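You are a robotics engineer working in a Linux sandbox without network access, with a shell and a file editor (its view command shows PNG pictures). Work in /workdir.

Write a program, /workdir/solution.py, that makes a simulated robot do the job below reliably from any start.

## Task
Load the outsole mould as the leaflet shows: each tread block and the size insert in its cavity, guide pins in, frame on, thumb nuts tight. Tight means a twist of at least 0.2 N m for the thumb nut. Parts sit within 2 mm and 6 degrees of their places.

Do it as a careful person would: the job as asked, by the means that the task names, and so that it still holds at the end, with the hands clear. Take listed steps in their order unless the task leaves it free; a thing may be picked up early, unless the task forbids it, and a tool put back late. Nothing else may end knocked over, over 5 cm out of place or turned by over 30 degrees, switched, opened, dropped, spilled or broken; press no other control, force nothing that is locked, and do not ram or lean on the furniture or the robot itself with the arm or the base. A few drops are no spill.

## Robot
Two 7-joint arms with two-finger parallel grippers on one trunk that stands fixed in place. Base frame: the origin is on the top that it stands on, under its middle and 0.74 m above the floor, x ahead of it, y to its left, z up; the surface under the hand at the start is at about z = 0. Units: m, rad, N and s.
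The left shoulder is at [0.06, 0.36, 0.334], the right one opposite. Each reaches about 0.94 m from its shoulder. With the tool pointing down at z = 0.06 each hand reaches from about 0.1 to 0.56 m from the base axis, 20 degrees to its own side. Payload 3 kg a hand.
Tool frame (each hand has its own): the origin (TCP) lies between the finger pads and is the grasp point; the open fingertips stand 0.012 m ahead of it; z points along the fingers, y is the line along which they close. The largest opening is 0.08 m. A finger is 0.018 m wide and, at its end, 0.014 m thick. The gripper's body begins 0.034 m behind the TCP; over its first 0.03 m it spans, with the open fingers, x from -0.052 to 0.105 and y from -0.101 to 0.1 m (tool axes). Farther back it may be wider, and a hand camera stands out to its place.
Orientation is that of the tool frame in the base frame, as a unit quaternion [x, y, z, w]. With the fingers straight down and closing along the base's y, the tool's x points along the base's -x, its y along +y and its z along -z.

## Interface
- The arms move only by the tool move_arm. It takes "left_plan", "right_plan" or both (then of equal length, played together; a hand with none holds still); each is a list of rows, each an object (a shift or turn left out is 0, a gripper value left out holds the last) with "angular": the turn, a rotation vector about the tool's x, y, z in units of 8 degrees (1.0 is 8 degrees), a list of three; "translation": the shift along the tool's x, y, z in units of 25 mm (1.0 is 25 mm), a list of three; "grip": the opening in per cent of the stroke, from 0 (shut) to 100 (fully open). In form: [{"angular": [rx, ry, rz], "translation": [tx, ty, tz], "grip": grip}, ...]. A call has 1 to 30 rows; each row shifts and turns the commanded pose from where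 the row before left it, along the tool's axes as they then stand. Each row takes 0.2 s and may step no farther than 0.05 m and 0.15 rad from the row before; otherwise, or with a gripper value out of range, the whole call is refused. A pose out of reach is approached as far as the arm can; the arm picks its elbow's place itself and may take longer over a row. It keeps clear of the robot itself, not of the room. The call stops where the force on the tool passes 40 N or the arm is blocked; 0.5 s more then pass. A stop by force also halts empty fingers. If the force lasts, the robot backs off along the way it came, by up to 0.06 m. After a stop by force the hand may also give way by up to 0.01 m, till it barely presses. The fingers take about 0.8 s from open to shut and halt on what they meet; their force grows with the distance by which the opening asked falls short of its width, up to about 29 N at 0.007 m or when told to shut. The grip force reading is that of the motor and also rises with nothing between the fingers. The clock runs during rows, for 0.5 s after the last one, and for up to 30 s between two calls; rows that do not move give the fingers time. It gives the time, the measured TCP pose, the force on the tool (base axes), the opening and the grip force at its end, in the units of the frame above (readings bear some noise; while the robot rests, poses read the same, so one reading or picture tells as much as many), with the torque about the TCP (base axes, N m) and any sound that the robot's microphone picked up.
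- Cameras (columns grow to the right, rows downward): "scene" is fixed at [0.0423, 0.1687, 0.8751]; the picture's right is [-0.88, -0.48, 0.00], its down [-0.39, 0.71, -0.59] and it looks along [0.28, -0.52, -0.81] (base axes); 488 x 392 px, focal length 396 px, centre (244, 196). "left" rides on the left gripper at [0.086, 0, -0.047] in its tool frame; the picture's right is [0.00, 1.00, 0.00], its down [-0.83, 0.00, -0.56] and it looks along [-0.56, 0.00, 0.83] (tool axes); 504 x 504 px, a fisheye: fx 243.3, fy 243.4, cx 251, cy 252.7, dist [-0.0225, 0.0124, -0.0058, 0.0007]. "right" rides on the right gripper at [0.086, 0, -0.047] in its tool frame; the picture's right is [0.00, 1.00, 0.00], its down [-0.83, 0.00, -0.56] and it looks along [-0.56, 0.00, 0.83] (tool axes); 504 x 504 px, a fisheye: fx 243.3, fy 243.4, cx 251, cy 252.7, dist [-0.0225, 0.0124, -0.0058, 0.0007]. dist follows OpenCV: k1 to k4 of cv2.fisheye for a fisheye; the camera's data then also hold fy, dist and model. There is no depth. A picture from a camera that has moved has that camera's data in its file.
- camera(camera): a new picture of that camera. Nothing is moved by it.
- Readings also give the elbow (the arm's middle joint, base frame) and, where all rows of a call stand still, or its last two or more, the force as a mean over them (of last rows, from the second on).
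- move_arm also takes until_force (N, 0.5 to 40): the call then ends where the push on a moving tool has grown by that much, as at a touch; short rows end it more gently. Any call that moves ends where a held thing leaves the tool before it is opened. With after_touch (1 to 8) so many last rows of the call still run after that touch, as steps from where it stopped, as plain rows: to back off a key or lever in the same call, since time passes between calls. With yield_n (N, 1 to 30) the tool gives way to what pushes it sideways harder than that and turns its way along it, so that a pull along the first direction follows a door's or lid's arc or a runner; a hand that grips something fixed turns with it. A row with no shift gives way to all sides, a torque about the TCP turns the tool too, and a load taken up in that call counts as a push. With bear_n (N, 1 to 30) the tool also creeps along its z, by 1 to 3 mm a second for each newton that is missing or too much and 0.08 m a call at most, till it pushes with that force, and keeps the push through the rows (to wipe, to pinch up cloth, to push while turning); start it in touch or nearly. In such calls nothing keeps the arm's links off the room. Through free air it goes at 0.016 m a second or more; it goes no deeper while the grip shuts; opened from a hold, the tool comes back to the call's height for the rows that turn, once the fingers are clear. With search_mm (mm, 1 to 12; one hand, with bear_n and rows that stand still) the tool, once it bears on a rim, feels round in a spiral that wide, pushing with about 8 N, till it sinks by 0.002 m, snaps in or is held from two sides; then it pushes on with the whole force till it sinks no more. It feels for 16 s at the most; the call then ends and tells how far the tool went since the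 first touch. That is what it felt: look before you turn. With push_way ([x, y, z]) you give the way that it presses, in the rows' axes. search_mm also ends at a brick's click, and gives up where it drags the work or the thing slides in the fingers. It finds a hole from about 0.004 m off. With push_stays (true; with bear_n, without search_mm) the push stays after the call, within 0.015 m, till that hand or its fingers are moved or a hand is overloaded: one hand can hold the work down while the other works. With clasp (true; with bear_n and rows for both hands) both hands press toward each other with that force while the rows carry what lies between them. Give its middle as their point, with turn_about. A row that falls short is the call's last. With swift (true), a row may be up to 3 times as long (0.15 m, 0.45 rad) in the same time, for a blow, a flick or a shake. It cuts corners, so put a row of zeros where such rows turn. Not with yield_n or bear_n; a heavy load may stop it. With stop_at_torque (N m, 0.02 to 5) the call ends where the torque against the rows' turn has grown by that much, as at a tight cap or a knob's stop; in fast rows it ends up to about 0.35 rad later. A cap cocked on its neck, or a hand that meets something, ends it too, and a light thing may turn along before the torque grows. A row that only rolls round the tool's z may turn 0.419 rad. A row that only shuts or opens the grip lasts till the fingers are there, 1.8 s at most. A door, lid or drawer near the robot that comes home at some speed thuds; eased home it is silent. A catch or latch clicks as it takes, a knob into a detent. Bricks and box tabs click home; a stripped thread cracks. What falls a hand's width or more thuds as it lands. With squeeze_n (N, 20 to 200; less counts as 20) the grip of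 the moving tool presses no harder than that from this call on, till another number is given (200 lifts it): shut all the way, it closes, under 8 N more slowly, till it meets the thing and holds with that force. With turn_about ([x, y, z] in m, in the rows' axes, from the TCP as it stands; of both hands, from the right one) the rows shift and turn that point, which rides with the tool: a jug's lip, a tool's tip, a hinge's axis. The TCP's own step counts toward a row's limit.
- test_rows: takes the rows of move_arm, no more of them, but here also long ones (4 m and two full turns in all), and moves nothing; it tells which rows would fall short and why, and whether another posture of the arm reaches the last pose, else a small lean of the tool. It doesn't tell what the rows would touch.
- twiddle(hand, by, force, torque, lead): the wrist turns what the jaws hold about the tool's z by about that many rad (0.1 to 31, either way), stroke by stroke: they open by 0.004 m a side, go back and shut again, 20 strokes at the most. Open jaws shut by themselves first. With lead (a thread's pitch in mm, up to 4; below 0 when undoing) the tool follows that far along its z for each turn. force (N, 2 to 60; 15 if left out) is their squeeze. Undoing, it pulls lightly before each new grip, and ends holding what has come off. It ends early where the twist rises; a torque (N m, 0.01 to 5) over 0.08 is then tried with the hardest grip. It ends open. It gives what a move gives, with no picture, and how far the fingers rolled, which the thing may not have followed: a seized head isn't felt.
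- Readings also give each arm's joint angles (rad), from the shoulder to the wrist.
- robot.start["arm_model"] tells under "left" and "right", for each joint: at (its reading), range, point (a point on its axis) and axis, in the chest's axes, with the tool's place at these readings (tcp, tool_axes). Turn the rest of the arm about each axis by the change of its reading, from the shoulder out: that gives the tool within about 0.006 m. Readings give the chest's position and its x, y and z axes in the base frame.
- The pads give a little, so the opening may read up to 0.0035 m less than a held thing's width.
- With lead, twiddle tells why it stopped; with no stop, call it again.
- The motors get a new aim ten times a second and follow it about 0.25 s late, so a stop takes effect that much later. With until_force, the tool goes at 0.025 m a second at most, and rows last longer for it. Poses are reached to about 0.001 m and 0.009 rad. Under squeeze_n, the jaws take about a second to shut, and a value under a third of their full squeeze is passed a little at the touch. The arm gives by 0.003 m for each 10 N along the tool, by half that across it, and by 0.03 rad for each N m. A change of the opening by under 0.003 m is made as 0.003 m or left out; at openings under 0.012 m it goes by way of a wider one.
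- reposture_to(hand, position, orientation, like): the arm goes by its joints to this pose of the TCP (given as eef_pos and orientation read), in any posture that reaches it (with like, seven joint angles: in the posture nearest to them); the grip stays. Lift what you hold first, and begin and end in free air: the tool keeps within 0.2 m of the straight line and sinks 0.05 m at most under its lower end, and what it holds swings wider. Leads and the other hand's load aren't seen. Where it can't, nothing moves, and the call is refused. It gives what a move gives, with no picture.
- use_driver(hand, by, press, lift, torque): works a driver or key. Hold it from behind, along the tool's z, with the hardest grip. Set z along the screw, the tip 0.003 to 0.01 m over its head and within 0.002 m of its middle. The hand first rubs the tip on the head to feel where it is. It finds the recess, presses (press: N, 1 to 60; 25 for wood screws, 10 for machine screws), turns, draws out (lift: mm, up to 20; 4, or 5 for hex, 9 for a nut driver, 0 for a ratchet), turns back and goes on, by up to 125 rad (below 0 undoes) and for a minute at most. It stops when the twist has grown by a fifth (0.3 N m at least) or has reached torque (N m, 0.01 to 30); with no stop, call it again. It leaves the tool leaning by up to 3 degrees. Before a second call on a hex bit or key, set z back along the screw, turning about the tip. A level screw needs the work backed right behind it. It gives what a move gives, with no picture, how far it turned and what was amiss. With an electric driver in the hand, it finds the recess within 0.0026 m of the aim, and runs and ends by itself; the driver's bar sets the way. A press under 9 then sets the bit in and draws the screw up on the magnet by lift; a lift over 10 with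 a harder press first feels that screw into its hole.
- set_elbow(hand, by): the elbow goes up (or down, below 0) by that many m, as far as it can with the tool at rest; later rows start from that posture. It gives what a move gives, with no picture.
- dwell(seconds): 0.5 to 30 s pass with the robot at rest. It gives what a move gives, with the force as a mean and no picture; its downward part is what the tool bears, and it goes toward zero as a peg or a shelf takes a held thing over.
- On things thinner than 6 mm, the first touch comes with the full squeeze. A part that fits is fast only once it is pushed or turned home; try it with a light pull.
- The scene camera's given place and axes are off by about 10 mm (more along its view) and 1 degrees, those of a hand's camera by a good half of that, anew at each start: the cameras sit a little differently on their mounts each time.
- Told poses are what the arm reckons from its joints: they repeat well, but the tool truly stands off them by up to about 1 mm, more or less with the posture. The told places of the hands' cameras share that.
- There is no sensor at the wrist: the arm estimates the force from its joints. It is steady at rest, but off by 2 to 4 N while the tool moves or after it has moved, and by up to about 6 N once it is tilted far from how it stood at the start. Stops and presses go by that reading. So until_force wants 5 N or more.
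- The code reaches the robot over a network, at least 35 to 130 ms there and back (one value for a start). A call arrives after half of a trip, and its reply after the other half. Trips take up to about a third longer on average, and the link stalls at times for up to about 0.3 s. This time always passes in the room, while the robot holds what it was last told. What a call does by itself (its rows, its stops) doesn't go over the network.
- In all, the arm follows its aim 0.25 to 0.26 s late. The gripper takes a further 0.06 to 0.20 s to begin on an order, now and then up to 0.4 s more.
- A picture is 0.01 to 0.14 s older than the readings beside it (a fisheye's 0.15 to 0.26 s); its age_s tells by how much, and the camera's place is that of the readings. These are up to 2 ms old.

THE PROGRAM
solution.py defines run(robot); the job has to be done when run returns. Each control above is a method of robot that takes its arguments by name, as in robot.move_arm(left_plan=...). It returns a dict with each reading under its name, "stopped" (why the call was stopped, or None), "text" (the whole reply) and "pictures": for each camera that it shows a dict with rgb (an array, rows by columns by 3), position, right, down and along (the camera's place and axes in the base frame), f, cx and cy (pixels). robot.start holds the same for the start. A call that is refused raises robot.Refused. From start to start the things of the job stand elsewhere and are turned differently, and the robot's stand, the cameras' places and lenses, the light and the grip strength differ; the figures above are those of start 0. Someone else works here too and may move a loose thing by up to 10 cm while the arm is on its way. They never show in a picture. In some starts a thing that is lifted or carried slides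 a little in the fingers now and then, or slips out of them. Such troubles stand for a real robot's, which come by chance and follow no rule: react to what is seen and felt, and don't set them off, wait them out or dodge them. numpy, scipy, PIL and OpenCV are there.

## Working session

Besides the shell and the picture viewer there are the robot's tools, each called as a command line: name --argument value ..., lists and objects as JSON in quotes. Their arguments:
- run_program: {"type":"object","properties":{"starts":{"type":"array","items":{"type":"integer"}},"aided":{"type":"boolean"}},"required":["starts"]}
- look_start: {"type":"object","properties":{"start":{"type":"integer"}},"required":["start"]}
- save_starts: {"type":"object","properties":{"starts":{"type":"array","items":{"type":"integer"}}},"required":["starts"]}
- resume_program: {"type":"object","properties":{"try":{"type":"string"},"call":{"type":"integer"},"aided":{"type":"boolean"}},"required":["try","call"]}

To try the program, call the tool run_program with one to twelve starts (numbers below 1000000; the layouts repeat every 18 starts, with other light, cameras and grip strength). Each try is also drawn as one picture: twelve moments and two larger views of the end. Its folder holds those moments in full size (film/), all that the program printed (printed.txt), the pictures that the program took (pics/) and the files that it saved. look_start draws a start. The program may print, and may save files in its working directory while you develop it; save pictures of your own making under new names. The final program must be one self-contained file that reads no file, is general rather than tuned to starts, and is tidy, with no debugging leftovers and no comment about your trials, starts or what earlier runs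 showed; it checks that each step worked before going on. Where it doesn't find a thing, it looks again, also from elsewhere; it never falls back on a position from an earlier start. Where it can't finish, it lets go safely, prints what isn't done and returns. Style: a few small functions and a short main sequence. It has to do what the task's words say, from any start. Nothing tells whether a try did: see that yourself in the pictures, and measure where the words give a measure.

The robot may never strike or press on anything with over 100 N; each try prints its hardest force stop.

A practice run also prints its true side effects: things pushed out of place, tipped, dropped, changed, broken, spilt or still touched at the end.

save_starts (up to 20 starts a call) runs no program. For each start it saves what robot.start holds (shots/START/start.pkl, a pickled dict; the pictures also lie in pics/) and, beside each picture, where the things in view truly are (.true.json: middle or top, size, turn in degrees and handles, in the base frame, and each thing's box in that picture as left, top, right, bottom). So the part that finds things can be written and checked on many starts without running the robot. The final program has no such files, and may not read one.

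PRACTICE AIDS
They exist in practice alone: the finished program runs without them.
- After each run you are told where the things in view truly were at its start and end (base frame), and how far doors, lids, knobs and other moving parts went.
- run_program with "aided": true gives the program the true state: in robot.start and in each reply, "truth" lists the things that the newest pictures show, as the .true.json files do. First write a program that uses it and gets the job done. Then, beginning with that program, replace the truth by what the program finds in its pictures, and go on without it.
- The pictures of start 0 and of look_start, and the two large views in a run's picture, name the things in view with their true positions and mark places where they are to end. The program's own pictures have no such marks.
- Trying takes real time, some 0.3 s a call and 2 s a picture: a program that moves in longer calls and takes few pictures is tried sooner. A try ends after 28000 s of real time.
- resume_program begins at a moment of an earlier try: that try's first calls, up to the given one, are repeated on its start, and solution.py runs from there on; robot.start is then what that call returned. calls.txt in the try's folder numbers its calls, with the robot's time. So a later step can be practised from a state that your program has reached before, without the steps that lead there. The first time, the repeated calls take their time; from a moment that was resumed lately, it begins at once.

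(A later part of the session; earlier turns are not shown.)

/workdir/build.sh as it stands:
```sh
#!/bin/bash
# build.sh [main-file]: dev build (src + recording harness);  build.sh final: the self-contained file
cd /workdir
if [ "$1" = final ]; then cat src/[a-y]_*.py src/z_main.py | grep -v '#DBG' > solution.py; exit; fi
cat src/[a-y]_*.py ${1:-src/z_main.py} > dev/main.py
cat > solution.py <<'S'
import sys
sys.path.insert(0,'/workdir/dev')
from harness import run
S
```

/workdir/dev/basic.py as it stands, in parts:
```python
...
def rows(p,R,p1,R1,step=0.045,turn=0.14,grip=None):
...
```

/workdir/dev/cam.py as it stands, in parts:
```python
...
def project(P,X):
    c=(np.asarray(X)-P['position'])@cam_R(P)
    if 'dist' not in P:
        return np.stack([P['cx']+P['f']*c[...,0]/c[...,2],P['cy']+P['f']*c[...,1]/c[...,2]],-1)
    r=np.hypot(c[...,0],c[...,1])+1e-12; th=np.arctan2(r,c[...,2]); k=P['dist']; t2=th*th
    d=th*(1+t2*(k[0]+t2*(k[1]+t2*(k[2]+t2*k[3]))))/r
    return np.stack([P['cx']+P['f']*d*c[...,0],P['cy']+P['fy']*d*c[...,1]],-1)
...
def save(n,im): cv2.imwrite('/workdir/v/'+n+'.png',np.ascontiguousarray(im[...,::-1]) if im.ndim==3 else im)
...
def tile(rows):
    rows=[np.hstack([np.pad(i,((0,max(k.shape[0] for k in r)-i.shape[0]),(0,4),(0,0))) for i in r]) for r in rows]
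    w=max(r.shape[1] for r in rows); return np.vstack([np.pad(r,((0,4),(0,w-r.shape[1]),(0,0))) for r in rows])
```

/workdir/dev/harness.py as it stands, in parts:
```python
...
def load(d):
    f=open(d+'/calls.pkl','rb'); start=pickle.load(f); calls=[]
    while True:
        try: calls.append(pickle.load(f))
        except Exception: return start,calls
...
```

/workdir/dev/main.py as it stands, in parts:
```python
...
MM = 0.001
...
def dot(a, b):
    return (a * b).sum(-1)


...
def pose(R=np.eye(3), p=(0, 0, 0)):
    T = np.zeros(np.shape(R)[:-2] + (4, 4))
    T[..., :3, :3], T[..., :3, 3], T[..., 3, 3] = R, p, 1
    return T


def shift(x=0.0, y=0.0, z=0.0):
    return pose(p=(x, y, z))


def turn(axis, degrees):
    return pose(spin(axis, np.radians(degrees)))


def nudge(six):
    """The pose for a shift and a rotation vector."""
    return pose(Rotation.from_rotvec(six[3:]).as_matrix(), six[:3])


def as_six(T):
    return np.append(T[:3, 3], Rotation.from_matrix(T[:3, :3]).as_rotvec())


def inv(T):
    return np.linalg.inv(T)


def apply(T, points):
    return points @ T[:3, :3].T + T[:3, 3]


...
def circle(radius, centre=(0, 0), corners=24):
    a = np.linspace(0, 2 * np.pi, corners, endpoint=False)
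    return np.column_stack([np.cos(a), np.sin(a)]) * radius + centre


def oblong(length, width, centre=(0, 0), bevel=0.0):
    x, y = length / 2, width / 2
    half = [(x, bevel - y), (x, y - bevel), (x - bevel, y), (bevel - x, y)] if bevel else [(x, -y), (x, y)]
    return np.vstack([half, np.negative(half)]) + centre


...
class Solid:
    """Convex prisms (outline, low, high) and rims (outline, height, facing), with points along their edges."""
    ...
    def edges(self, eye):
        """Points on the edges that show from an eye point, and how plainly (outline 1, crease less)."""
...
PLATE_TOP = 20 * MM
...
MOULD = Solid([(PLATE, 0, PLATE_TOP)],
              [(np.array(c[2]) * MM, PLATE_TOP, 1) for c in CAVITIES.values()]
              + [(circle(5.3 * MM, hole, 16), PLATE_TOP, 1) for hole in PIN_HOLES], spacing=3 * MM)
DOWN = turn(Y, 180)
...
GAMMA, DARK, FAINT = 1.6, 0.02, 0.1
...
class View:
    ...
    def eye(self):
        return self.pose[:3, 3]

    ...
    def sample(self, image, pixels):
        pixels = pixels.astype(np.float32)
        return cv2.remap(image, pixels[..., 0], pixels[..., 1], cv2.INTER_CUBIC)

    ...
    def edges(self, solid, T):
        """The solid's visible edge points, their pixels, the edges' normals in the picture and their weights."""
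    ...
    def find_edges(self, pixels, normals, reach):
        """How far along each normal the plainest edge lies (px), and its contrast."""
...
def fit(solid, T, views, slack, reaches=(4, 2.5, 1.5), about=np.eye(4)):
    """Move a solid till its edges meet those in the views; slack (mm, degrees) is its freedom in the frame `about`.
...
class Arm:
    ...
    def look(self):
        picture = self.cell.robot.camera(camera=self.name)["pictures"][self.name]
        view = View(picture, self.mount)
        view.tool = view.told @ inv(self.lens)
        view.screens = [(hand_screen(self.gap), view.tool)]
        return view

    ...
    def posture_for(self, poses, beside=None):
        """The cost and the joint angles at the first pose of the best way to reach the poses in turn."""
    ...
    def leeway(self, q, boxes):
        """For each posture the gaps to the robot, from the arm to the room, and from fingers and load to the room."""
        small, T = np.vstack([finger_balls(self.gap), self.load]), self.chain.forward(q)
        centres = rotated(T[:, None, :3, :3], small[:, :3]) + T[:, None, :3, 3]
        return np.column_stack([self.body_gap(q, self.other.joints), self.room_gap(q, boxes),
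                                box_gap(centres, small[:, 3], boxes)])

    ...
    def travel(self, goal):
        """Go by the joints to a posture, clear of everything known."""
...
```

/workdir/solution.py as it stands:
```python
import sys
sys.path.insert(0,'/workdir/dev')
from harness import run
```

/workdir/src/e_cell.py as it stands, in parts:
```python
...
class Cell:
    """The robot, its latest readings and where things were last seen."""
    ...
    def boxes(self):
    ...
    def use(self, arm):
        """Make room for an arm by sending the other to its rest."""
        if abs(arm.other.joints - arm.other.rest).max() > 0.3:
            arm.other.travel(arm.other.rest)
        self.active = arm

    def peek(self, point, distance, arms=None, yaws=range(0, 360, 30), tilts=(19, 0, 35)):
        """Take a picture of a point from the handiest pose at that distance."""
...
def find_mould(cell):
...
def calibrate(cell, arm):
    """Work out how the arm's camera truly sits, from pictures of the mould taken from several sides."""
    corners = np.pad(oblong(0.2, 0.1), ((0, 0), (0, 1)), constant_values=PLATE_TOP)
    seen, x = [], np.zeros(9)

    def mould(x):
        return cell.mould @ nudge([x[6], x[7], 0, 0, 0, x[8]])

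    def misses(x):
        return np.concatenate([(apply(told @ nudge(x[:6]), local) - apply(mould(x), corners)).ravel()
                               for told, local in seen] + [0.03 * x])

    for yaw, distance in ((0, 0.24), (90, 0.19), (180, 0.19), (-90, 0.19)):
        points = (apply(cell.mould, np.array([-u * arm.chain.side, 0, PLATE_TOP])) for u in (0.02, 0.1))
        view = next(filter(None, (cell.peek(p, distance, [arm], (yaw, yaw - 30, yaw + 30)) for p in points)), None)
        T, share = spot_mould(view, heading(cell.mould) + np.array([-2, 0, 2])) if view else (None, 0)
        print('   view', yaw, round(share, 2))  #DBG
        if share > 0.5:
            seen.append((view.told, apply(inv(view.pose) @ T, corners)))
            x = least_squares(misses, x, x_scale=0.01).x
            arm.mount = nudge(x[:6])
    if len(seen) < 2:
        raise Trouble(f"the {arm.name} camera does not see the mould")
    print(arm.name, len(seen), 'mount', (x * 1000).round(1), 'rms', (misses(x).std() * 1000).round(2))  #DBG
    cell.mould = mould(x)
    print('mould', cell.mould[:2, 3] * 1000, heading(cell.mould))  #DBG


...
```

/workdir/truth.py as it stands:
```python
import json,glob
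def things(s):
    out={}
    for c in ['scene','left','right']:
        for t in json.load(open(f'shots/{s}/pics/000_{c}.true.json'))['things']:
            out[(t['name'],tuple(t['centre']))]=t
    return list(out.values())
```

View /workdir/v/s0.png

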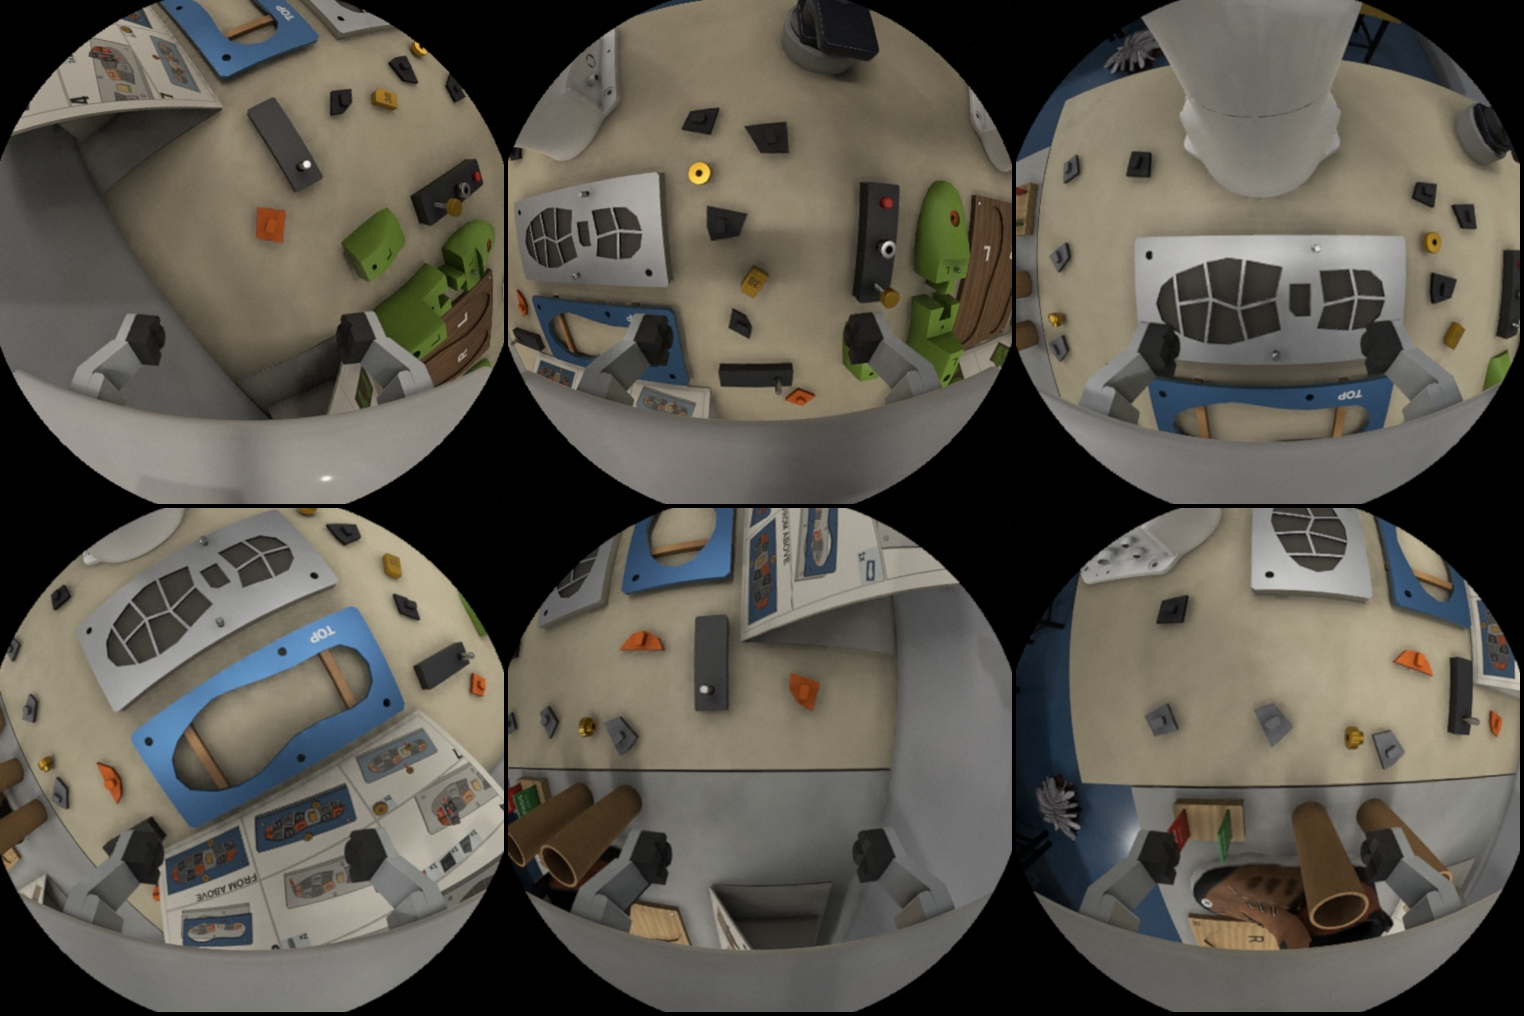

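View /workdir/v/s3.png

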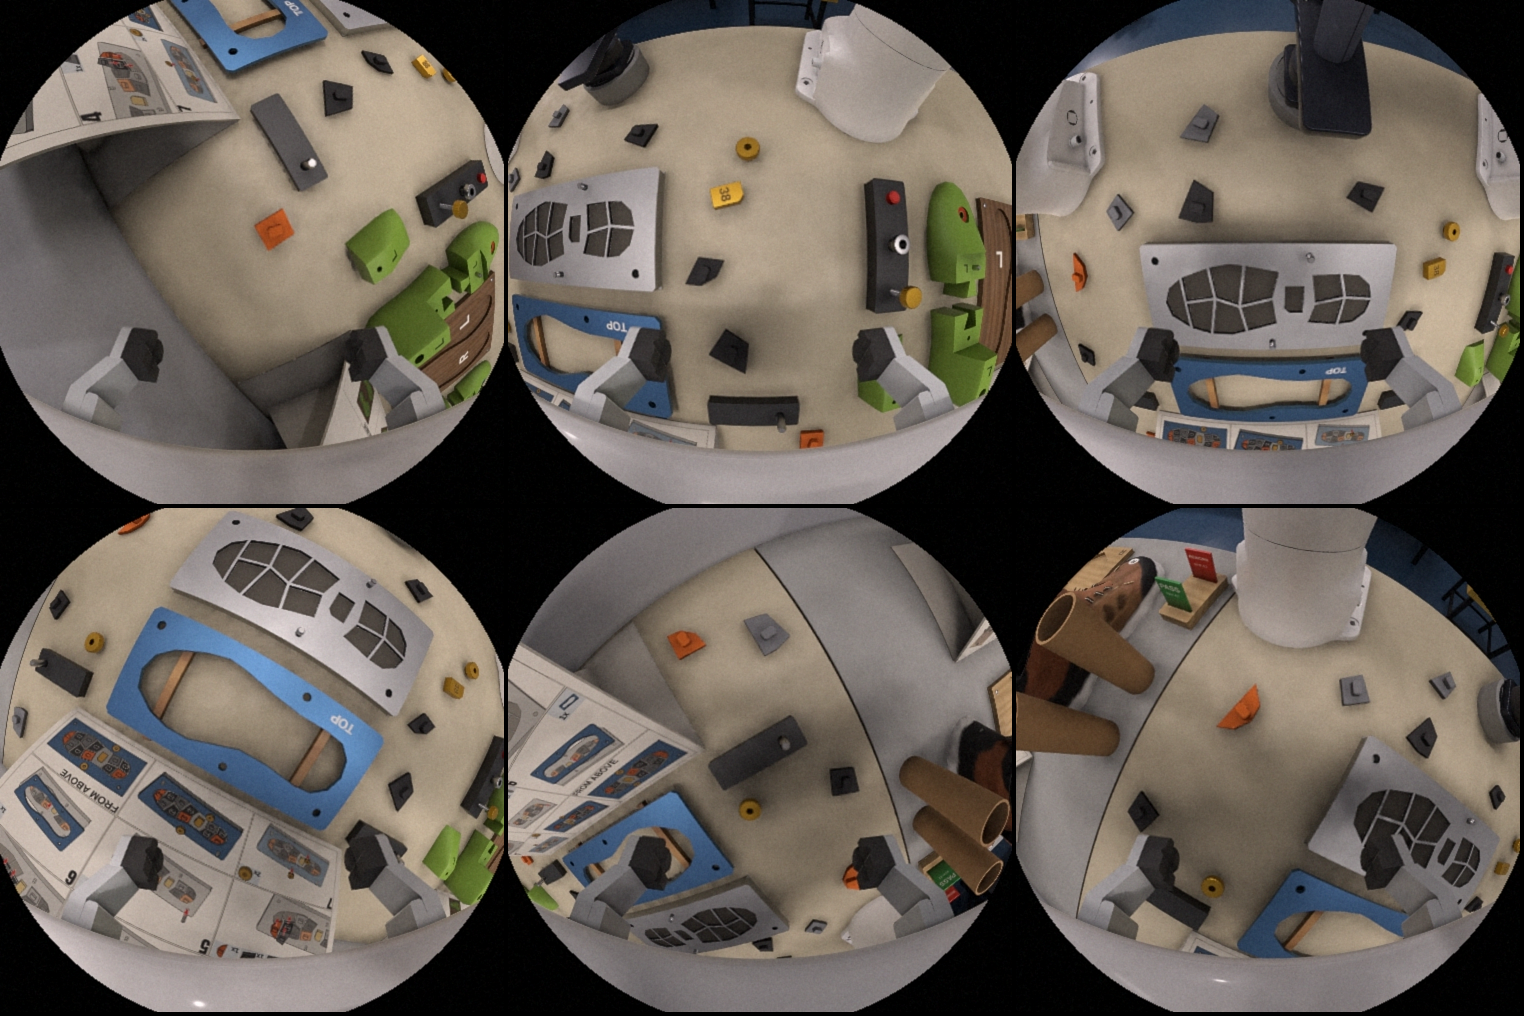

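```bash
cd /workdir && python - <<'E'
s=open('src/e_cell.py').read()
s=s.replace("""    for yaw, distance in ((0, 0.24), (90, 0.19), (180, 0.19), (-90, 0.19)):
        points = (apply(cell.mould, np.array([-u * arm.chain.side, 0, PLATE_TOP])) for u in (0.02, 0.1))
""","""    for yaw, distance, along in ((0, 0.24, -0.08), (90, 0.19, 0.12), (180, 0.19, -0.08), (-90, 0.19, 0.12)):
        points = (apply(cell.mould, np.array([-u * arm.chain.side, 0, PLATE_TOP])) for u in (along, 0.0, 0.1))
""")
open('src/e_cell.py','w').write(s)
E
cat > dev/m_measure.py <<'E'


def go_look(cell, options, arms):
    best=[]
    for arm in arms:
        for k,T in enumerate(options):
            cost,q=arm.posture_for([T])
            if np.isfinite(cost) and arm.leeway(q, cell.boxes())[0,2]>0.004: best.append((cost+k*0.5+(arm is not cell.active),arm,q))
    if not best: return None
    _,arm,q=min(best,key=lambda b:b[0])
    cell.use(arm); arm.travel(q); v=arm.look(); v.arm=arm.name
    return v

def run(robot):
    import pickle
    cell = Cell(robot)
    find_mould(cell)
    for arm in cell.arms[::-1]:
        calibrate(cell, arm)
    out=[]
    def keep(tag,v):
        print(tag, None if v is None else v.eye)
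        if v is not None:
            del v.light, v.slope; v.rgb=v.rgb.astype(np.uint8); out.append((tag,v))
    M=cell.mould
    for u,v,yaw in [(-.12,0,0),(-.04,0,0),(.04,0,0),(.12,0,0),(.12,0,180),(0,0,180),(-.12,0,180),(-.08,0.03,90),(.08,-0.03,-90)]:
        keep(('mould',), cell.peek(apply(M,np.array([u,v,.02])),0.125,None,(yaw,yaw-30,yaw+30)))
    for u,v,yaw in [(-.03,0.0,0),(-.03,0,180),(-.03,0,90),(-.03,0,-90)]:
        keep(('mould',), go_look(cell,[shift(*apply(M,np.array([u,v,.075])))@turn(Z,yaw+d)@DOWN for d in (0,-30,30)],cell.arms))
    for u,v,yaw in [(-.11,.15,0),(0,.15,0),(.11,.15,0),(.11,.15,90),(-.11,.15,-90),(0,.15,180)]:
        keep(('frame',), cell.peek(apply(M,np.array([u,v,.02])),0.14,None,(yaw,yaw-30,yaw+30)))
    things=pickle.load(open('/workdir/dev/things.pkl','rb'))
    for t in sorted(things,key=lambda t:t['centre'][1]):
        if 'frame' in t['name']: continue
        c=np.array(t['centre']); tag=(t['name'],t['centre'],t['yaw'],t['size'])
        keep(tag, cell.peek(c,0.13 if 'pin' not in t['name'] else 0.15))
        for yaw in (0,120,240):
            keep(tag, go_look(cell,[shift(c[0],c[1],t['foot_top_z'][1]+0.04)@turn(Z,t['yaw']+yaw+d)@DOWN for d in (0,-30,30,60,-60)],[cell.active]))
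    pickle.dump(dict(views=out, mould=cell.mould, mounts=[a.mount for a in cell.arms]), open('measure.pkl', 'wb'))
E
python -c "
from truth import things
import pickle; pickle.dump(things(3),open('dev/things.pkl','wb'))"
./build.sh dev/m_measure.py
```

```text
(no output)
```

run_program --starts '[3]' --aided true

```text
start 3: the program ran to its end; ended at 275 s after 153 calls; force stops 0; side effects: none; picture: runs/008_start3/film.png
truly, at the start (base frame, m): orange tread block middle [0.223, -0.336, 0.01], turned 74.0 degrees; black tread block middle [0.382, -0.385, 0.01], turned -30.0 degrees; grey tread block middle [0.038, -0.126, 0.01], turned 64.0 degrees; grey tread block middle [0.583, -0.388, 0.01], turned -84.0 degrees; black tread block middle [0.129, -0.128, 0.01], turned -106.0 degrees; black tread block middle [0.383, 0.187, 0.01], turned -22.0 degrees; orange tread block middle [0.531, 0.289, 0.01], turned -13.0 degrees; grey tread block middle [0.134, -0.239, 0.01], turned 31.0 degrees; black tread block middle [0.118, 0.063, 0.01], turned -108.0 degrees; black tread block middle [0.294, 0.158, 0.01], turned 159.0 degrees; orange tread block middle [0.622, -0.305, 0.01], turned -176.0 degrees; brass size insert middle [0.211, 0.184, 0.008], turned 13.0 degrees; blue mould frame middle [0.413, -0.048, 0.016], turned -91.0 degrees; guide pin middle [0.468, 0.242, 0.027], turned 90.0 degrees; guide pin middle [0.468, -0.342, 0.027], turned 90.0 degrees; thumb nut middle [0.157, 0.205, 0.009], turned 169.0 degrees
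truly, at the end (base frame, m): orange tread block middle [0.223, -0.336, 0.01], turned 74.0 degrees; black tread block middle [0.382, -0.385, 0.01], turned -30.0 degrees; grey tread block middle [0.038, -0.126, 0.01], turned 64.0 degrees; grey tread block middle [0.583, -0.388, 0.01], turned -84.0 degrees; black tread block middle [0.129, -0.128, 0.01], turned -106.0 degrees; black tread block middle [0.383, 0.187, 0.01], turned -22.0 degrees; orange tread block middle [0.531, 0.289, 0.01], turned -13.0 degrees; grey tread block middle [0.134, -0.239, 0.01], turned 31.0 degrees; black tread block middle [0.118, 0.063, 0.01], turned -108.0 degrees; black tread block middle [0.294, 0.158, 0.01], turned 159.0 degrees; orange tread block middle [0.622, -0.305, 0.01], turned -176.0 degrees; brass size insert middle [0.211, 0.184, 0.008], turned 13.0 degrees; blue mould frame middle [0.413, -0.048, 0.016], turned -91.0 degrees; guide pin middle [0.468, 0.242, 0.027], turned 90.0 degrees; guide pin middle [0.468, -0.342, 0.027], turned 90.0 degrees; thumb nut middle [0.157, 0.205, 0.009], turned 169.0 degrees
('orange tread block', [0.531, 0.289, 0.01], -13.0, [0.041, 0.042, 0.02]) None
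('orange tread block', [0.531, 0.289, 0.01], -13.0, [0.041, 0.042, 0.02]) None
 real 287 s, in calls 257 s
```

```bash
cd /workdir && cat runs/008_start3/log.txt | cut -c1-140; cat > dev/t1.py <<'E'
import sys; sys.path.insert(0,'/workdir/dev')
import pickle, main, numpy as np, cv2
from cam import *
S=pickle.load(open(f'runs/008_start3/measure.pkl','rb'))
ims=[]
for tag,v in S['views']:
    if len(tag)>1:
        p=v.project(np.array(tag[1])); im=cv2.getRectSubPix(v.rgb,(130,130),tuple(p))
        ims.append(cv2.resize((255*(im/255.)**0.7).astype(np.uint8),None,fx=1.4,fy=1.4,interpolation=cv2.INTER_CUBIC))
save('a',tile([ims[i:i+8] for i in range(0,len(ims),8)]))
E
python dev/t1.py
```

```text
   view 0 0.84
   view 90 0.81
   view 180 0.84
   view -90 0.83
right 4 mount [  2.    3.5  11.2   1.2   6.  -15.2  -4.4   2.6  18.6] rms 0.45
mould [245.68 -52.98] -89.98352431471695
   view 0 0.84
   view 90 0.79
   view 180 0.83
   view -90 0.78
left 4 mount [-0.7  2.1  3.6  5.3 -0.1  0.2 -0.8 -0.5 -1.6] rms 0.34
mould [245.23 -52.15] -90.076720837745
('mould',) [0.21 0.09 0.14]
('mould',) [0.21 0.01 0.14]
('mould',) [ 0.21 -0.07  0.14]
('mould',) [ 0.21 -0.17  0.14]
('mould',) [ 0.28 -0.19  0.14]
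('mould',) [ 0.28 -0.07  0.14]
('mould',) [0.28 0.09 0.14]
('mould',) [ 0.3  -0.    0.14]
('mould',) [ 0.2  -0.1   0.14]
('mould',) [ 0.16 -0.02  0.12]
('mould',) [ 0.33 -0.02  0.12]
('mould',) [ 0.25 -0.1   0.12]
('mould',) [0.25 0.06 0.12]
('frame',) [0.4  0.06 0.16]
('frame',) [ 0.4  -0.05  0.16]
('frame',) [ 0.4  -0.16  0.16]
('frame',) [ 0.4  -0.16  0.16]
('frame',) [0.4  0.05 0.16]
('frame',) [ 0.39 -0.05  0.16]
('grey tread block', [0.583, -0.388, 0.01], -84.0, [0.037, 0.05, 0.02]) None
('grey tread block', [0.583, -0.388, 0.01], -84.0, [0.037, 0.05, 0.02]) None
('grey tread block', [0.583, -0.388, 0.01], -84.0, [0.037, 0.05, 0.02]) None
('grey tread block', [0.583, -0.388, 0.01], -84.0, [0.037, 0.05, 0.02]) None
('black tread block', [0.382, -0.385, 0.01], -30.0, [0.037, 0.042, 0.02]) [ 0.38 -0.38  0.14]
('black tread block', [0.382, -0.385, 0.01], -30.0, [0.037, 0.042, 0.02]) None
('black tread block', [0.382, -0.385, 0.01], -30.0, [0.037, 0.042, 0.02]) None
('black tread block', [0.382, -0.385, 0.01], -30.0, [0.037, 0.042, 0.02]) None
('guide pin', [0.468, -0.342, 0.027], 90.0, [0.01, 0.01, 0.045]) [ 0.47 -0.34  0.17]
('guide pin', [0.468, -0.342, 0.027], 90.0, [0.01, 0.01, 0.045]) None
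('guide pin', [0.468, -0.342, 0.027], 90.0, [0.01, 0.01, 0.045]) None
('guide pin', [0.468, -0.342, 0.027], 90.0, [0.01, 0.01, 0.045]) None
('orange tread block', [0.223, -0.336, 0.01], 74.0, [0.028, 0.064, 0.02]) [ 0.22 -0.33  0.14]
('orange tread block', [0.223, -0.336, 0.01], 74.0, [0.028, 0.064, 0.02]) None
('orange tread block', [0.223, -0.336, 0.01], 74.0, [0.028, 0.064, 0.02]) None
('orange tread block', [0.223, -0.336, 0.01], 74.0, [0.028, 0.064, 0.02]) None
('orange tread block', [0.622, -0.305, 0.01], -176.0, [0.039, 0.035, 0.02]) None
('orange tread block', [0.622, -0.305, 0.01], -176.0, [0.039, 0.035, 0.02]) None
('orange tread block', [0.622, -0.305, 0.01], -176.0, [0.039, 0.035, 0.02]) None
('orange tread block', [0.622, -0.305, 0.01], -176.0, [0.039, 0.035, 0.02]) None
('grey tread block', [0.134, -0.239, 0.01], 31.0, [0.039, 0.035, 0.02]) [ 0.13 -0.24  0.14]
('grey tread block', [0.134, -0.239, 0.01], 31.0, [0.039, 0.035, 0.02]) None
('grey tread block', [0.134, -0.239, 0.01], 31.0, [0.039, 0.035, 0.02]) None
('grey tread block', [0.134, -0.239, 0.01], 31.0, [0.039, 0.035, 0.02]) None
('black tread block', [0.129, -0.128, 0.01], -106.0, [0.041, 0.047, 0.02]) [ 0.1  -0.11  0.13]
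('black tread block', [0.129, -0.128, 0.01], -106.0, [0.041, 0.047, 0.02]) None
('black tread block', [0.129, -0.128, 0.01], -106.0, [0.041, 0.047, 0.02]) [ 0.05 -0.11  0.11]
('black tread block', [0.129, -0.128, 0.01], -106.0, [0.041, 0.047, 0.02]) [ 0.19 -0.19  0.11]
('grey tread block', [0.038, -0.126, 0.01], 64.0, [0.034, 0.047, 0.02]) [ 0.08 -0.13  0.13]
('grey tread block', [0.038, -0.126, 0.01], 64.0, [0.034, 0.047, 0.02]) None
('grey tread block', [0.038, -0.126, 0.01], 64.0, [0.034, 0.047, 0.02]) None
('grey tread block', [0.038, -0.126, 0.01], 64.0, [0.034, 0.047, 0.02]) None
('black tread block', [0.118, 0.063, 0.01], -108.0, [0.041, 0.034, 0.02]) [0.12 0.07 0.14]
('black tread block', [0.118, 0.063, 0.01], -108.0, [0.041, 0.034, 0.02]) None
('black tread block', [0.118, 0.063, 0.01], -108.0, [0.041, 0.034, 0.02]) None
('black tread block', [0.118, 0.063, 0.01], -108.0, [0.041, 0.034, 0.02]) None
('black tread block', [0.294, 0.158, 0.01], 159.0, [0.041, 0.031, 0.02]) [0.3  0.16 0.14]
('black tread block', [0.294, 0.158, 0.01], 159.0, [0.041, 0.031, 0.02]) [0.37 0.13 0.11]
('black tread block', [0.294, 0.158, 0.01], 159.0, [0.041, 0.031, 0.02]) [0.28 0.24 0.11]
('black tread block', [0.294, 0.158, 0.01], 159.0, [0.041, 0.031, 0.02]) [0.23 0.11 0.11]
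('brass size insert', [0.211, 0.184, 0.008], 13.0, [0.022, 0.034, 0.016]) [0.21 0.18 0.13]
('brass size insert', [0.211, 0.184, 0.008], 13.0, [0.022, 0.034, 0.016]) [0.13 0.17 0.1 ]
('brass size insert', [0.211, 0.184, 0.008], 13.0, [0.022, 0.034, 0.016]) [0.27 0.12 0.1 ]
('brass size insert', [0.211, 0.184, 0.008], 13.0, [0.022, 0.034, 0.016]) [0.23 0.26 0.1 ]
('black tread block', [0.383, 0.187, 0.01], -22.0, [0.043, 0.048, 0.02]) [0.4  0.22 0.13]
('black tread block', [0.383, 0.187, 0.01], -22.0, [0.043, 0.048, 0.02]) [0.31 0.22 0.11]
('black tread block', [0.383, 0.187, 0.01], -22.0, [0.043, 0.048, 0.02]) [0.4  0.11 0.11]
('black tread block', [0.383, 0.187, 0.01], -22.0, [0.043, 0.048, 0.02]) [0.45 0.24 0.11]
('thumb nut', [0.157, 0.205, 0.009], 169.0, [0.027, 0.027, 0.018]) [0.2  0.2  0.13]
('thumb nut', [0.157, 0.205, 0.009], 169.0, [0.027, 0.027, 0.018]) [0.24 0.19 0.1 ]
('thumb nut', [0.157, 0.205, 0.009], 169.0, [0.027, 0.027, 0.018]) [0.17 0.29 0.1 ]
('thumb nut', [0.157, 0.205, 0.009], 169.0, [0.027, 0.027, 0.018]) [0.14 0.12 0.1 ]
('guide pin', [0.468, 0.242, 0.027], 90.0, [0.01, 0.01, 0.045]) [0.47 0.24 0.17]
('guide pin', [0.468, 0.242, 0.027], 90.0, [0.01, 0.01, 0.045]) [0.47 0.16 0.14]
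('guide pin', [0.468, 0.242, 0.027], 90.0, [0.01, 0.01, 0.045]) [0.54 0.28 0.14]
('guide pin', [0.468, 0.242, 0.027], 90.0, [0.01, 0.01, 0.045]) [0.4  0.28 0.14]
('orange tread block', [0.531, 0.289, 0.01], -13.0, [0.041, 0.042, 0.02]) [0.52 0.32 0.13]
('orange tread block', [0.531, 0.289, 0.01], -13.0, [0.041, 0.042, 0.02]) None
('orange tread block', [0.531, 0.289, 0.01], -13.0, [0.041, 0.042, 0.02]) None
('orange tread block', [0.531, 0.289, 0.01], -13.0, [0.041, 0.042, 0.02]) None
```

View /workdir/v/a.png

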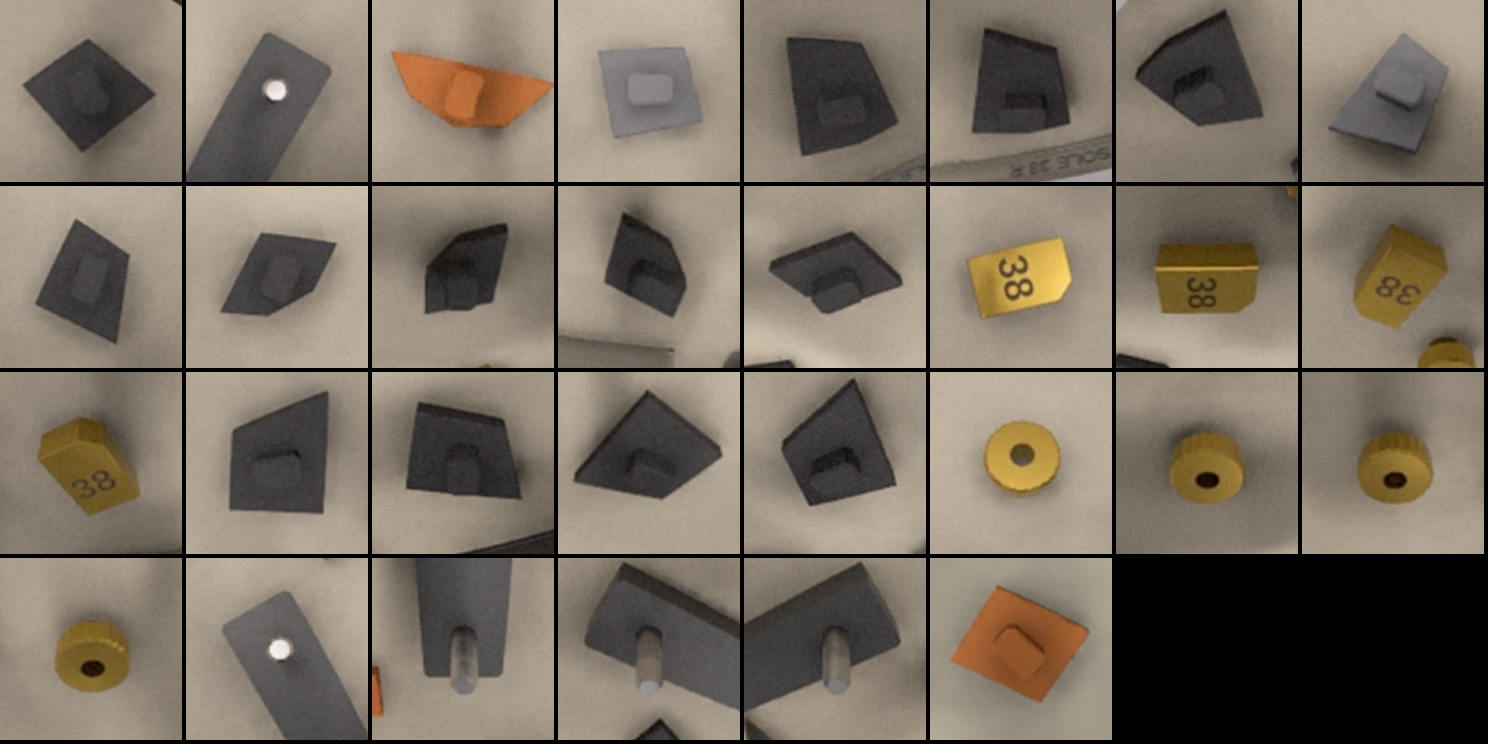

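```bash
cd /workdir && cat > dev/ba.py <<'E'
import sys; sys.path.insert(0,'/workdir/dev')
import pickle, main, numpy as np, cv2
from main import *
from scipy.spatial import cKDTree
from cam import save, tile
np.set_printoptions(precision=2,suppress=True,linewidth=200)
def revive(v):
    v.rgb=v.rgb.astype(np.float32); v.light=(v.rgb/255)**main.GAMMA
    v.slope=np.stack(np.gradient(cv2.GaussianBlur(np.log(v.rgb+12),(0,0),1.0),axis=(1,0)),-1); return v
def overlay(v,items,centre=None,size=160,zoom=4,gain=0.7):
    c=v.project(centre) if centre is not None else np.array([252,252.])
    o=np.round(c-size/2).astype(int)
    im=cv2.warpAffine(np.clip(v.rgb,0,255).astype(np.uint8),np.array([[zoom,0,(-o[0]+.5)*zoom-.5],[0,zoom,(-o[1]+.5)*zoom-.5]],float),(int(size*zoom),int(size*zoom)),flags=cv2.INTER_CUBIC)
    im=(255*(im/255.)**gain).astype(np.uint8)
    for k,(solid,T) in enumerate(items):
        for p in v.edges(solid,T)[1]:
            cv2.circle(im,tuple(np.round(((p-o+.5)*zoom-.5)*16).astype(int)),14,[(0,255,0),(255,0,255),(0,255,255)][k%3],-1,shift=4)
    return im
def adjust(build,x0,sig,views,reaches=(3,2,1.5,1.5),vs=(0.5,0.15),bias=True,minw=0,verbose=True):
    """build(x)->list per view of [(solid,T)] or a single list; x in mm/deg. per-view pose corrections; edge bias toward dark"""
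    x0=np.array(x0,float); sig=np.array(sig,float)*np.ones(len(x0)); x=x0.copy(); N=len(views); E=np.zeros((N,6)); b=0.0
    base=[v.pose.copy() for v in views]; vsig=np.repeat([vs[0]*MM,np.radians(vs[1])],3); free=np.flatnonzero(sig)
    def world(x):
        items=build(x); return items
    for reach in reaches:
        items=world(x); pert=[world(x+1e-4*np.eye(len(x))[k]) for k in free]; rows=[]
        for i,v in enumerate(views):
            v.pose=base[i]@nudge(E[i])
            for j,(solid,T) in enumerate(items):
                if hasattr(v,'only') and j not in v.only: continue
                pts,pix,nrm,w=v.edges(solid,T)
                if not len(pts): continue
                idx=cKDTree(solid.points).query(pts)[1]; off,con=v.find_edges(pix,nrm,reach)
                P=apply(T,pts); J=np.zeros((len(P),len(free)+6*N+1))
                for k,it in enumerate(pert):
                    s2,T2=it[j]
                    if len(s2.points)==len(solid.points): J[:,k]=dot(v.project(apply(T2,s2.points[idx]))-pix,nrm)/1e-4
                    else: raise SystemExit('count changed')
                keep=v.pose
                for k in range(6):
                    v.pose=keep@nudge(1e-6*np.eye(6)[k]); J[:,len(free)+6*i+k]=dot(v.project(P)-pix,nrm)/1e-6
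                v.pose=keep
                ends=v.sample(v.light,pix[:,None]+(off[:,None,None]+np.array([-1,1])[:,None])*nrm[:,None]).sum(-1)
                sg=np.clip((ends[:,0]-ends[:,1])/(ends.sum(1)+0.05)*2,-1,1); J[:,-1]=sg
                w=w*(w>minw)*(con/FAINT-.5).clip(0,1)
                rows.append((J,off,w,np.full(len(w),i)))
        J,off,w,vi=(np.concatenate(a) for a in zip(*rows))
        cur=np.concatenate([(x-x0)[free],E.ravel(),[0]]); S=np.concatenate([sig[free],np.tile(vsig,N),[1 if bias else 1e-6]]); d=np.zeros(len(cur)); d[-1]=b
        for _ in range(6):
            r=J@d-off; W=w/(1+(r/(0.25*reach))**2)**2/0.3**2
            H=J.T@(J*W[:,None])+np.diag(S**-2.); d=np.linalg.solve(H,J.T@(W*off)-cur/S**2)
        x[free]+=d[:len(free)]; E+=d[len(free):-1].reshape(N,6); b=d[-1]; r=J@d-off
    sd=np.zeros(len(x)); sd[free]=np.sqrt(np.diag(np.linalg.inv(H)))[:len(free)]
    for i,v in enumerate(views): v.pose=base[i]@nudge(E[i]); v.base=base[i]
    if verbose: print('bias',round(b,3),'rms',np.array([1.48*np.median(abs(r[(vi==i)&(w>.2)])) for i in range(N)]))
    return x,sd,E
E
cat > dev/t2.py <<'E'
from ba import *
S=pickle.load(open('runs/008_start3/measure.pkl','rb')); M=S['mould']
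V=[revive(v) for t,v in S['views'] if t[0]=='mould']
ims=[]
for v in V:
    T,sh=fit(MOULD,M,[v],(2,2,2,.5,.5,1)); print(as_six(inv(M)@T)*1000,sh)
    ims.append(overlay(v,[(MOULD,T)],None,504,1.5))
save('a',tile([[ims[0],ims[3]],[ims[9],ims[11]]]))
E
cd dev && ln -sfn ../runs runs && python t2.py
```

```text
[-0.12  0.3   0.56 -5.5   0.5   0.83] 0.7676168943286789
[ 0.1   0.22  0.53 -4.53 -1.84 -0.63] 0.7721134342006475
[-0.53  0.47  0.12 -6.04 -0.97 -0.67] 0.7808294910942944
[-0.73  0.15  0.27 -4.44 -1.07 -0.12] 0.7672420560209597
[-0.35 -0.03  0.1  -5.15  2.06 -0.01] 0.7967946998688654
[-0.19 -0.19 -0.54 -7.44  4.06 -0.22] 0.8214875663247435
[ 0.74 -0.27  0.   -4.09  1.04 -1.66] 0.78832601491072
[ 0.26 -0.56 -0.13 -9.14  1.04  0.53] 0.775715961160389
[-0.59  0.81  0.32 -2.97  1.06 -0.93] 0.7261028284745371
[-0.84  0.41 -0.09 -2.89  2.19 -1.71] 0.749522791459781
[ 0.22 -0.05  0.24 -2.61  0.51  3.14] 0.7664895151861431
[-0.    0.18  0.55 -7.21  2.12  2.17] 0.796100335918817
[ 0.34  0.33  0.06 -4.5   1.53 -1.08] 0.781637554908416
```

View /workdir/v/a.png

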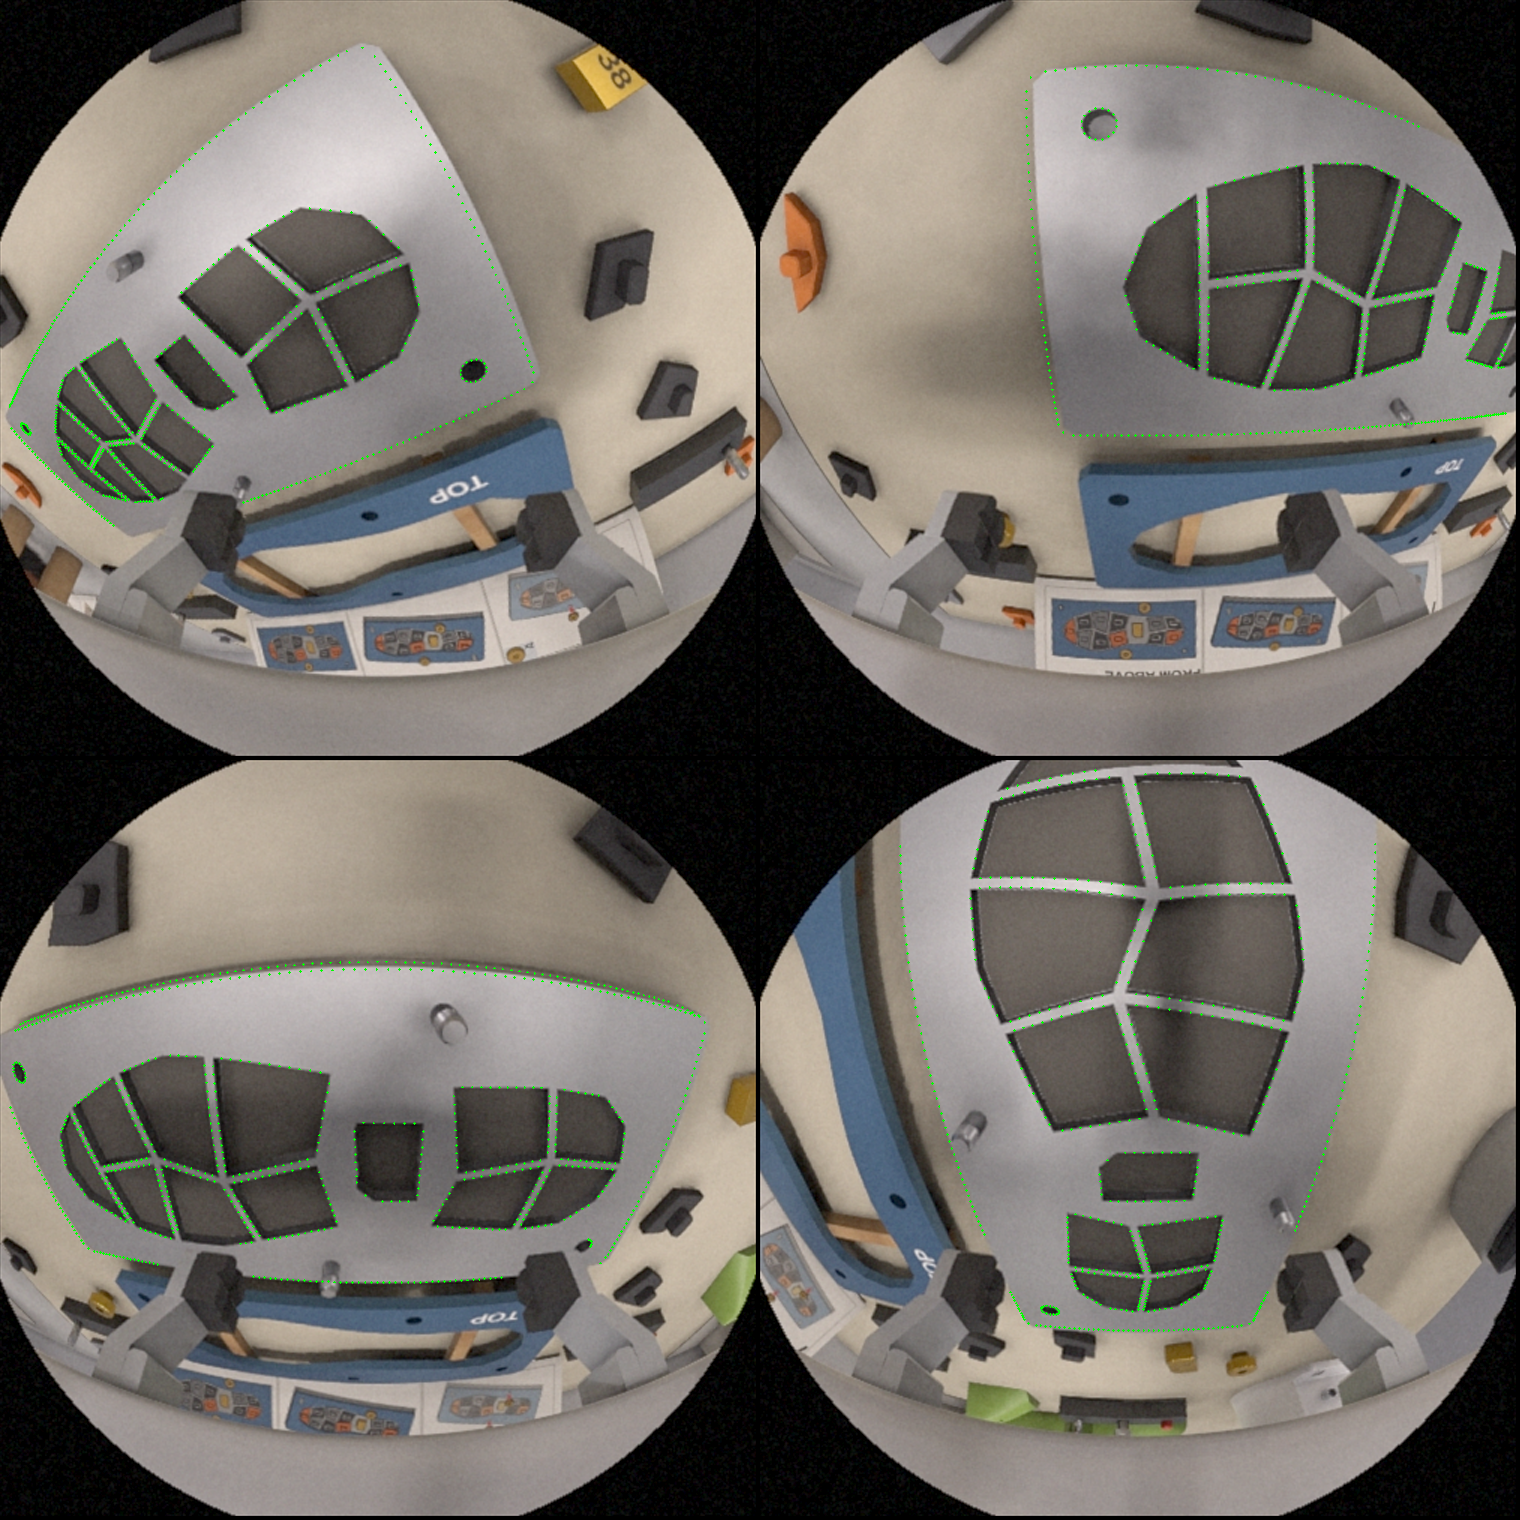

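```bash
cd /workdir/dev && cat > t3.py <<'E'
from ba import *
S=pickle.load(open('runs/008_start3/measure.pkl','rb')); M=S['mould']
V=[revive(v) for t,v in S['views'] if t[0]=='mould']
print([v.arm if hasattr(v,'arm') else '?' for v in V])
for v in V:
    T,sh=fit(MOULD,M,[v],(2,2,2,.5,.5,1)); v.pose=M@inv(T)@v.pose
names=list(CAVITIES); n=[len(CAVITIES[k][2]) for k in names]; cut=np.cumsum(n)[:-1]
x0=np.concatenate([[310,140,-2,0,3, -132.9,50.6,132.9,-50.6,5.3, -9,58,-50,-58,4,40],np.vstack([CAVITIES[k][2] for k in names]).ravel()])
def build(x):
    x=x*MM; polys=np.split(x[16:].reshape(-1,2),cut)
    return [(Solid([(oblong(x[0],x[1],x[2:4],x[4]),0,.02),(circle(x[14],x[10:12],16),.02,x[15]),(circle(x[14],x[12:14],16),.02,x[15])],[(p,.02,1) for p in polys]+[(circle(x[9],h,16),.02,1) for h in x[5:9].reshape(2,2)],spacing=1.2345*MM),M)]
sig=np.concatenate([[2,2,2,2,1,1,1,1,1,1,3,3,3,3,1,3],np.full(len(x0)-16,0.5)])
x,sd,E=adjust(build,x0,sig,V,(5,4,3,2,1.5,1.5),vs=(1,0.3),minw=0.5)
print(x[:16],sd[:16]); 
for k,p in zip(names,np.split(x[16:].reshape(-1,2),cut)): print(k,p.round(2).tolist(),np.ptp(p,axis=0))
pickle.dump(x,open('mould1.pkl','wb'))
it=build(x)
save('a',tile([[overlay(v,it if k else [],apply(M,np.array([*x[j:j+2]*MM,.03])),60,4) for v in (V[1],V[5],V[9],V[10],V[11],V[12])] for j in (10,12) for k in (0,1)]))
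E
time python t3.py
```

```text
['?', '?', '?', '?', '?', '?', '?', '?', '?', 'left', 'left', 'left', 'left']
bias 0.047 rms [0.14 0.16 0.17 0.15 0.13 0.16 0.16 0.14 0.17 0.16 0.16 0.2  0.19]
[ 310.83  140.22   -2.42   -0.53    3.99 -132.77   50.54  132.92  -50.6     5.4    -8.11   55.85  -48.18  -56.72    3.42   41.98] [0.23 0.11 0.07 0.07 0.06 0.12 0.08 0.13 0.08 0.02 0.09 0.15 0.1  0.17 0.05 0.12]
size insert [[-43.91, -21.02], [-21.08, -20.99], [-21.12, 7.67], [-27.38, 13.86], [-43.96, 13.88]] [22.89 34.9 ]
far heel block [[-95.96, -2.93], [-90.44, 32.84], [-110.17, 31.02], [-125.46, 18.56], [-130.77, 0.73]] [40.33 35.78]
far breast block [[-92.86, -2.69], [-57.76, 3.72], [-50.54, 28.24], [-87.41, 32.8]] [42.31 35.5 ]
near heel block [[-125.4, -20.76], [-110.18, -33.15], [-88.6, -34.94], [-95.89, -5.96], [-130.7, -2.3]] [42.1  32.64]
near breast block [[-85.46, -35.08], [-52.31, -34.14], [-57.84, 0.68], [-92.81, -5.75]] [40.5  35.76]
far waist block [[-7.21, -3.67], [29.9, 6.52], [22.51, 39.61], [-12.75, 28.46]] [42.66 43.28]
far ball block [[32.97, 6.61], [59.56, -2.55], [67.99, 46.06], [42.99, 46.04], [25.39, 40.47]] [42.6  48.61]
near waist block [[-14.61, -38.45], [23.37, -45.84], [29.89, 3.41], [-7.18, -6.78]] [44.5  49.25]
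near ball block [[26.37, -46.31], [42.72, -48.1], [65.1, -43.43], [59.39, -5.68], [32.91, 3.46]] [38.73 51.56]
far front block [[62.62, -2.68], [97.43, 3.7], [94.37, 39.34], [70.93, 45.65]] [34.81 48.34]
near front block [[68.0, -42.54], [100.23, -30.58], [97.67, 0.69], [62.45, -5.78]] [37.78 43.23]
toe block [[103.15, -28.71], [118.69, -16.59], [126.33, 3.71], [120.62, 22.53], [97.59, 37.59]] [28.73 66.3 ]
real	0m27.338s
user	0m28.697s
sys	0m0.843s
```

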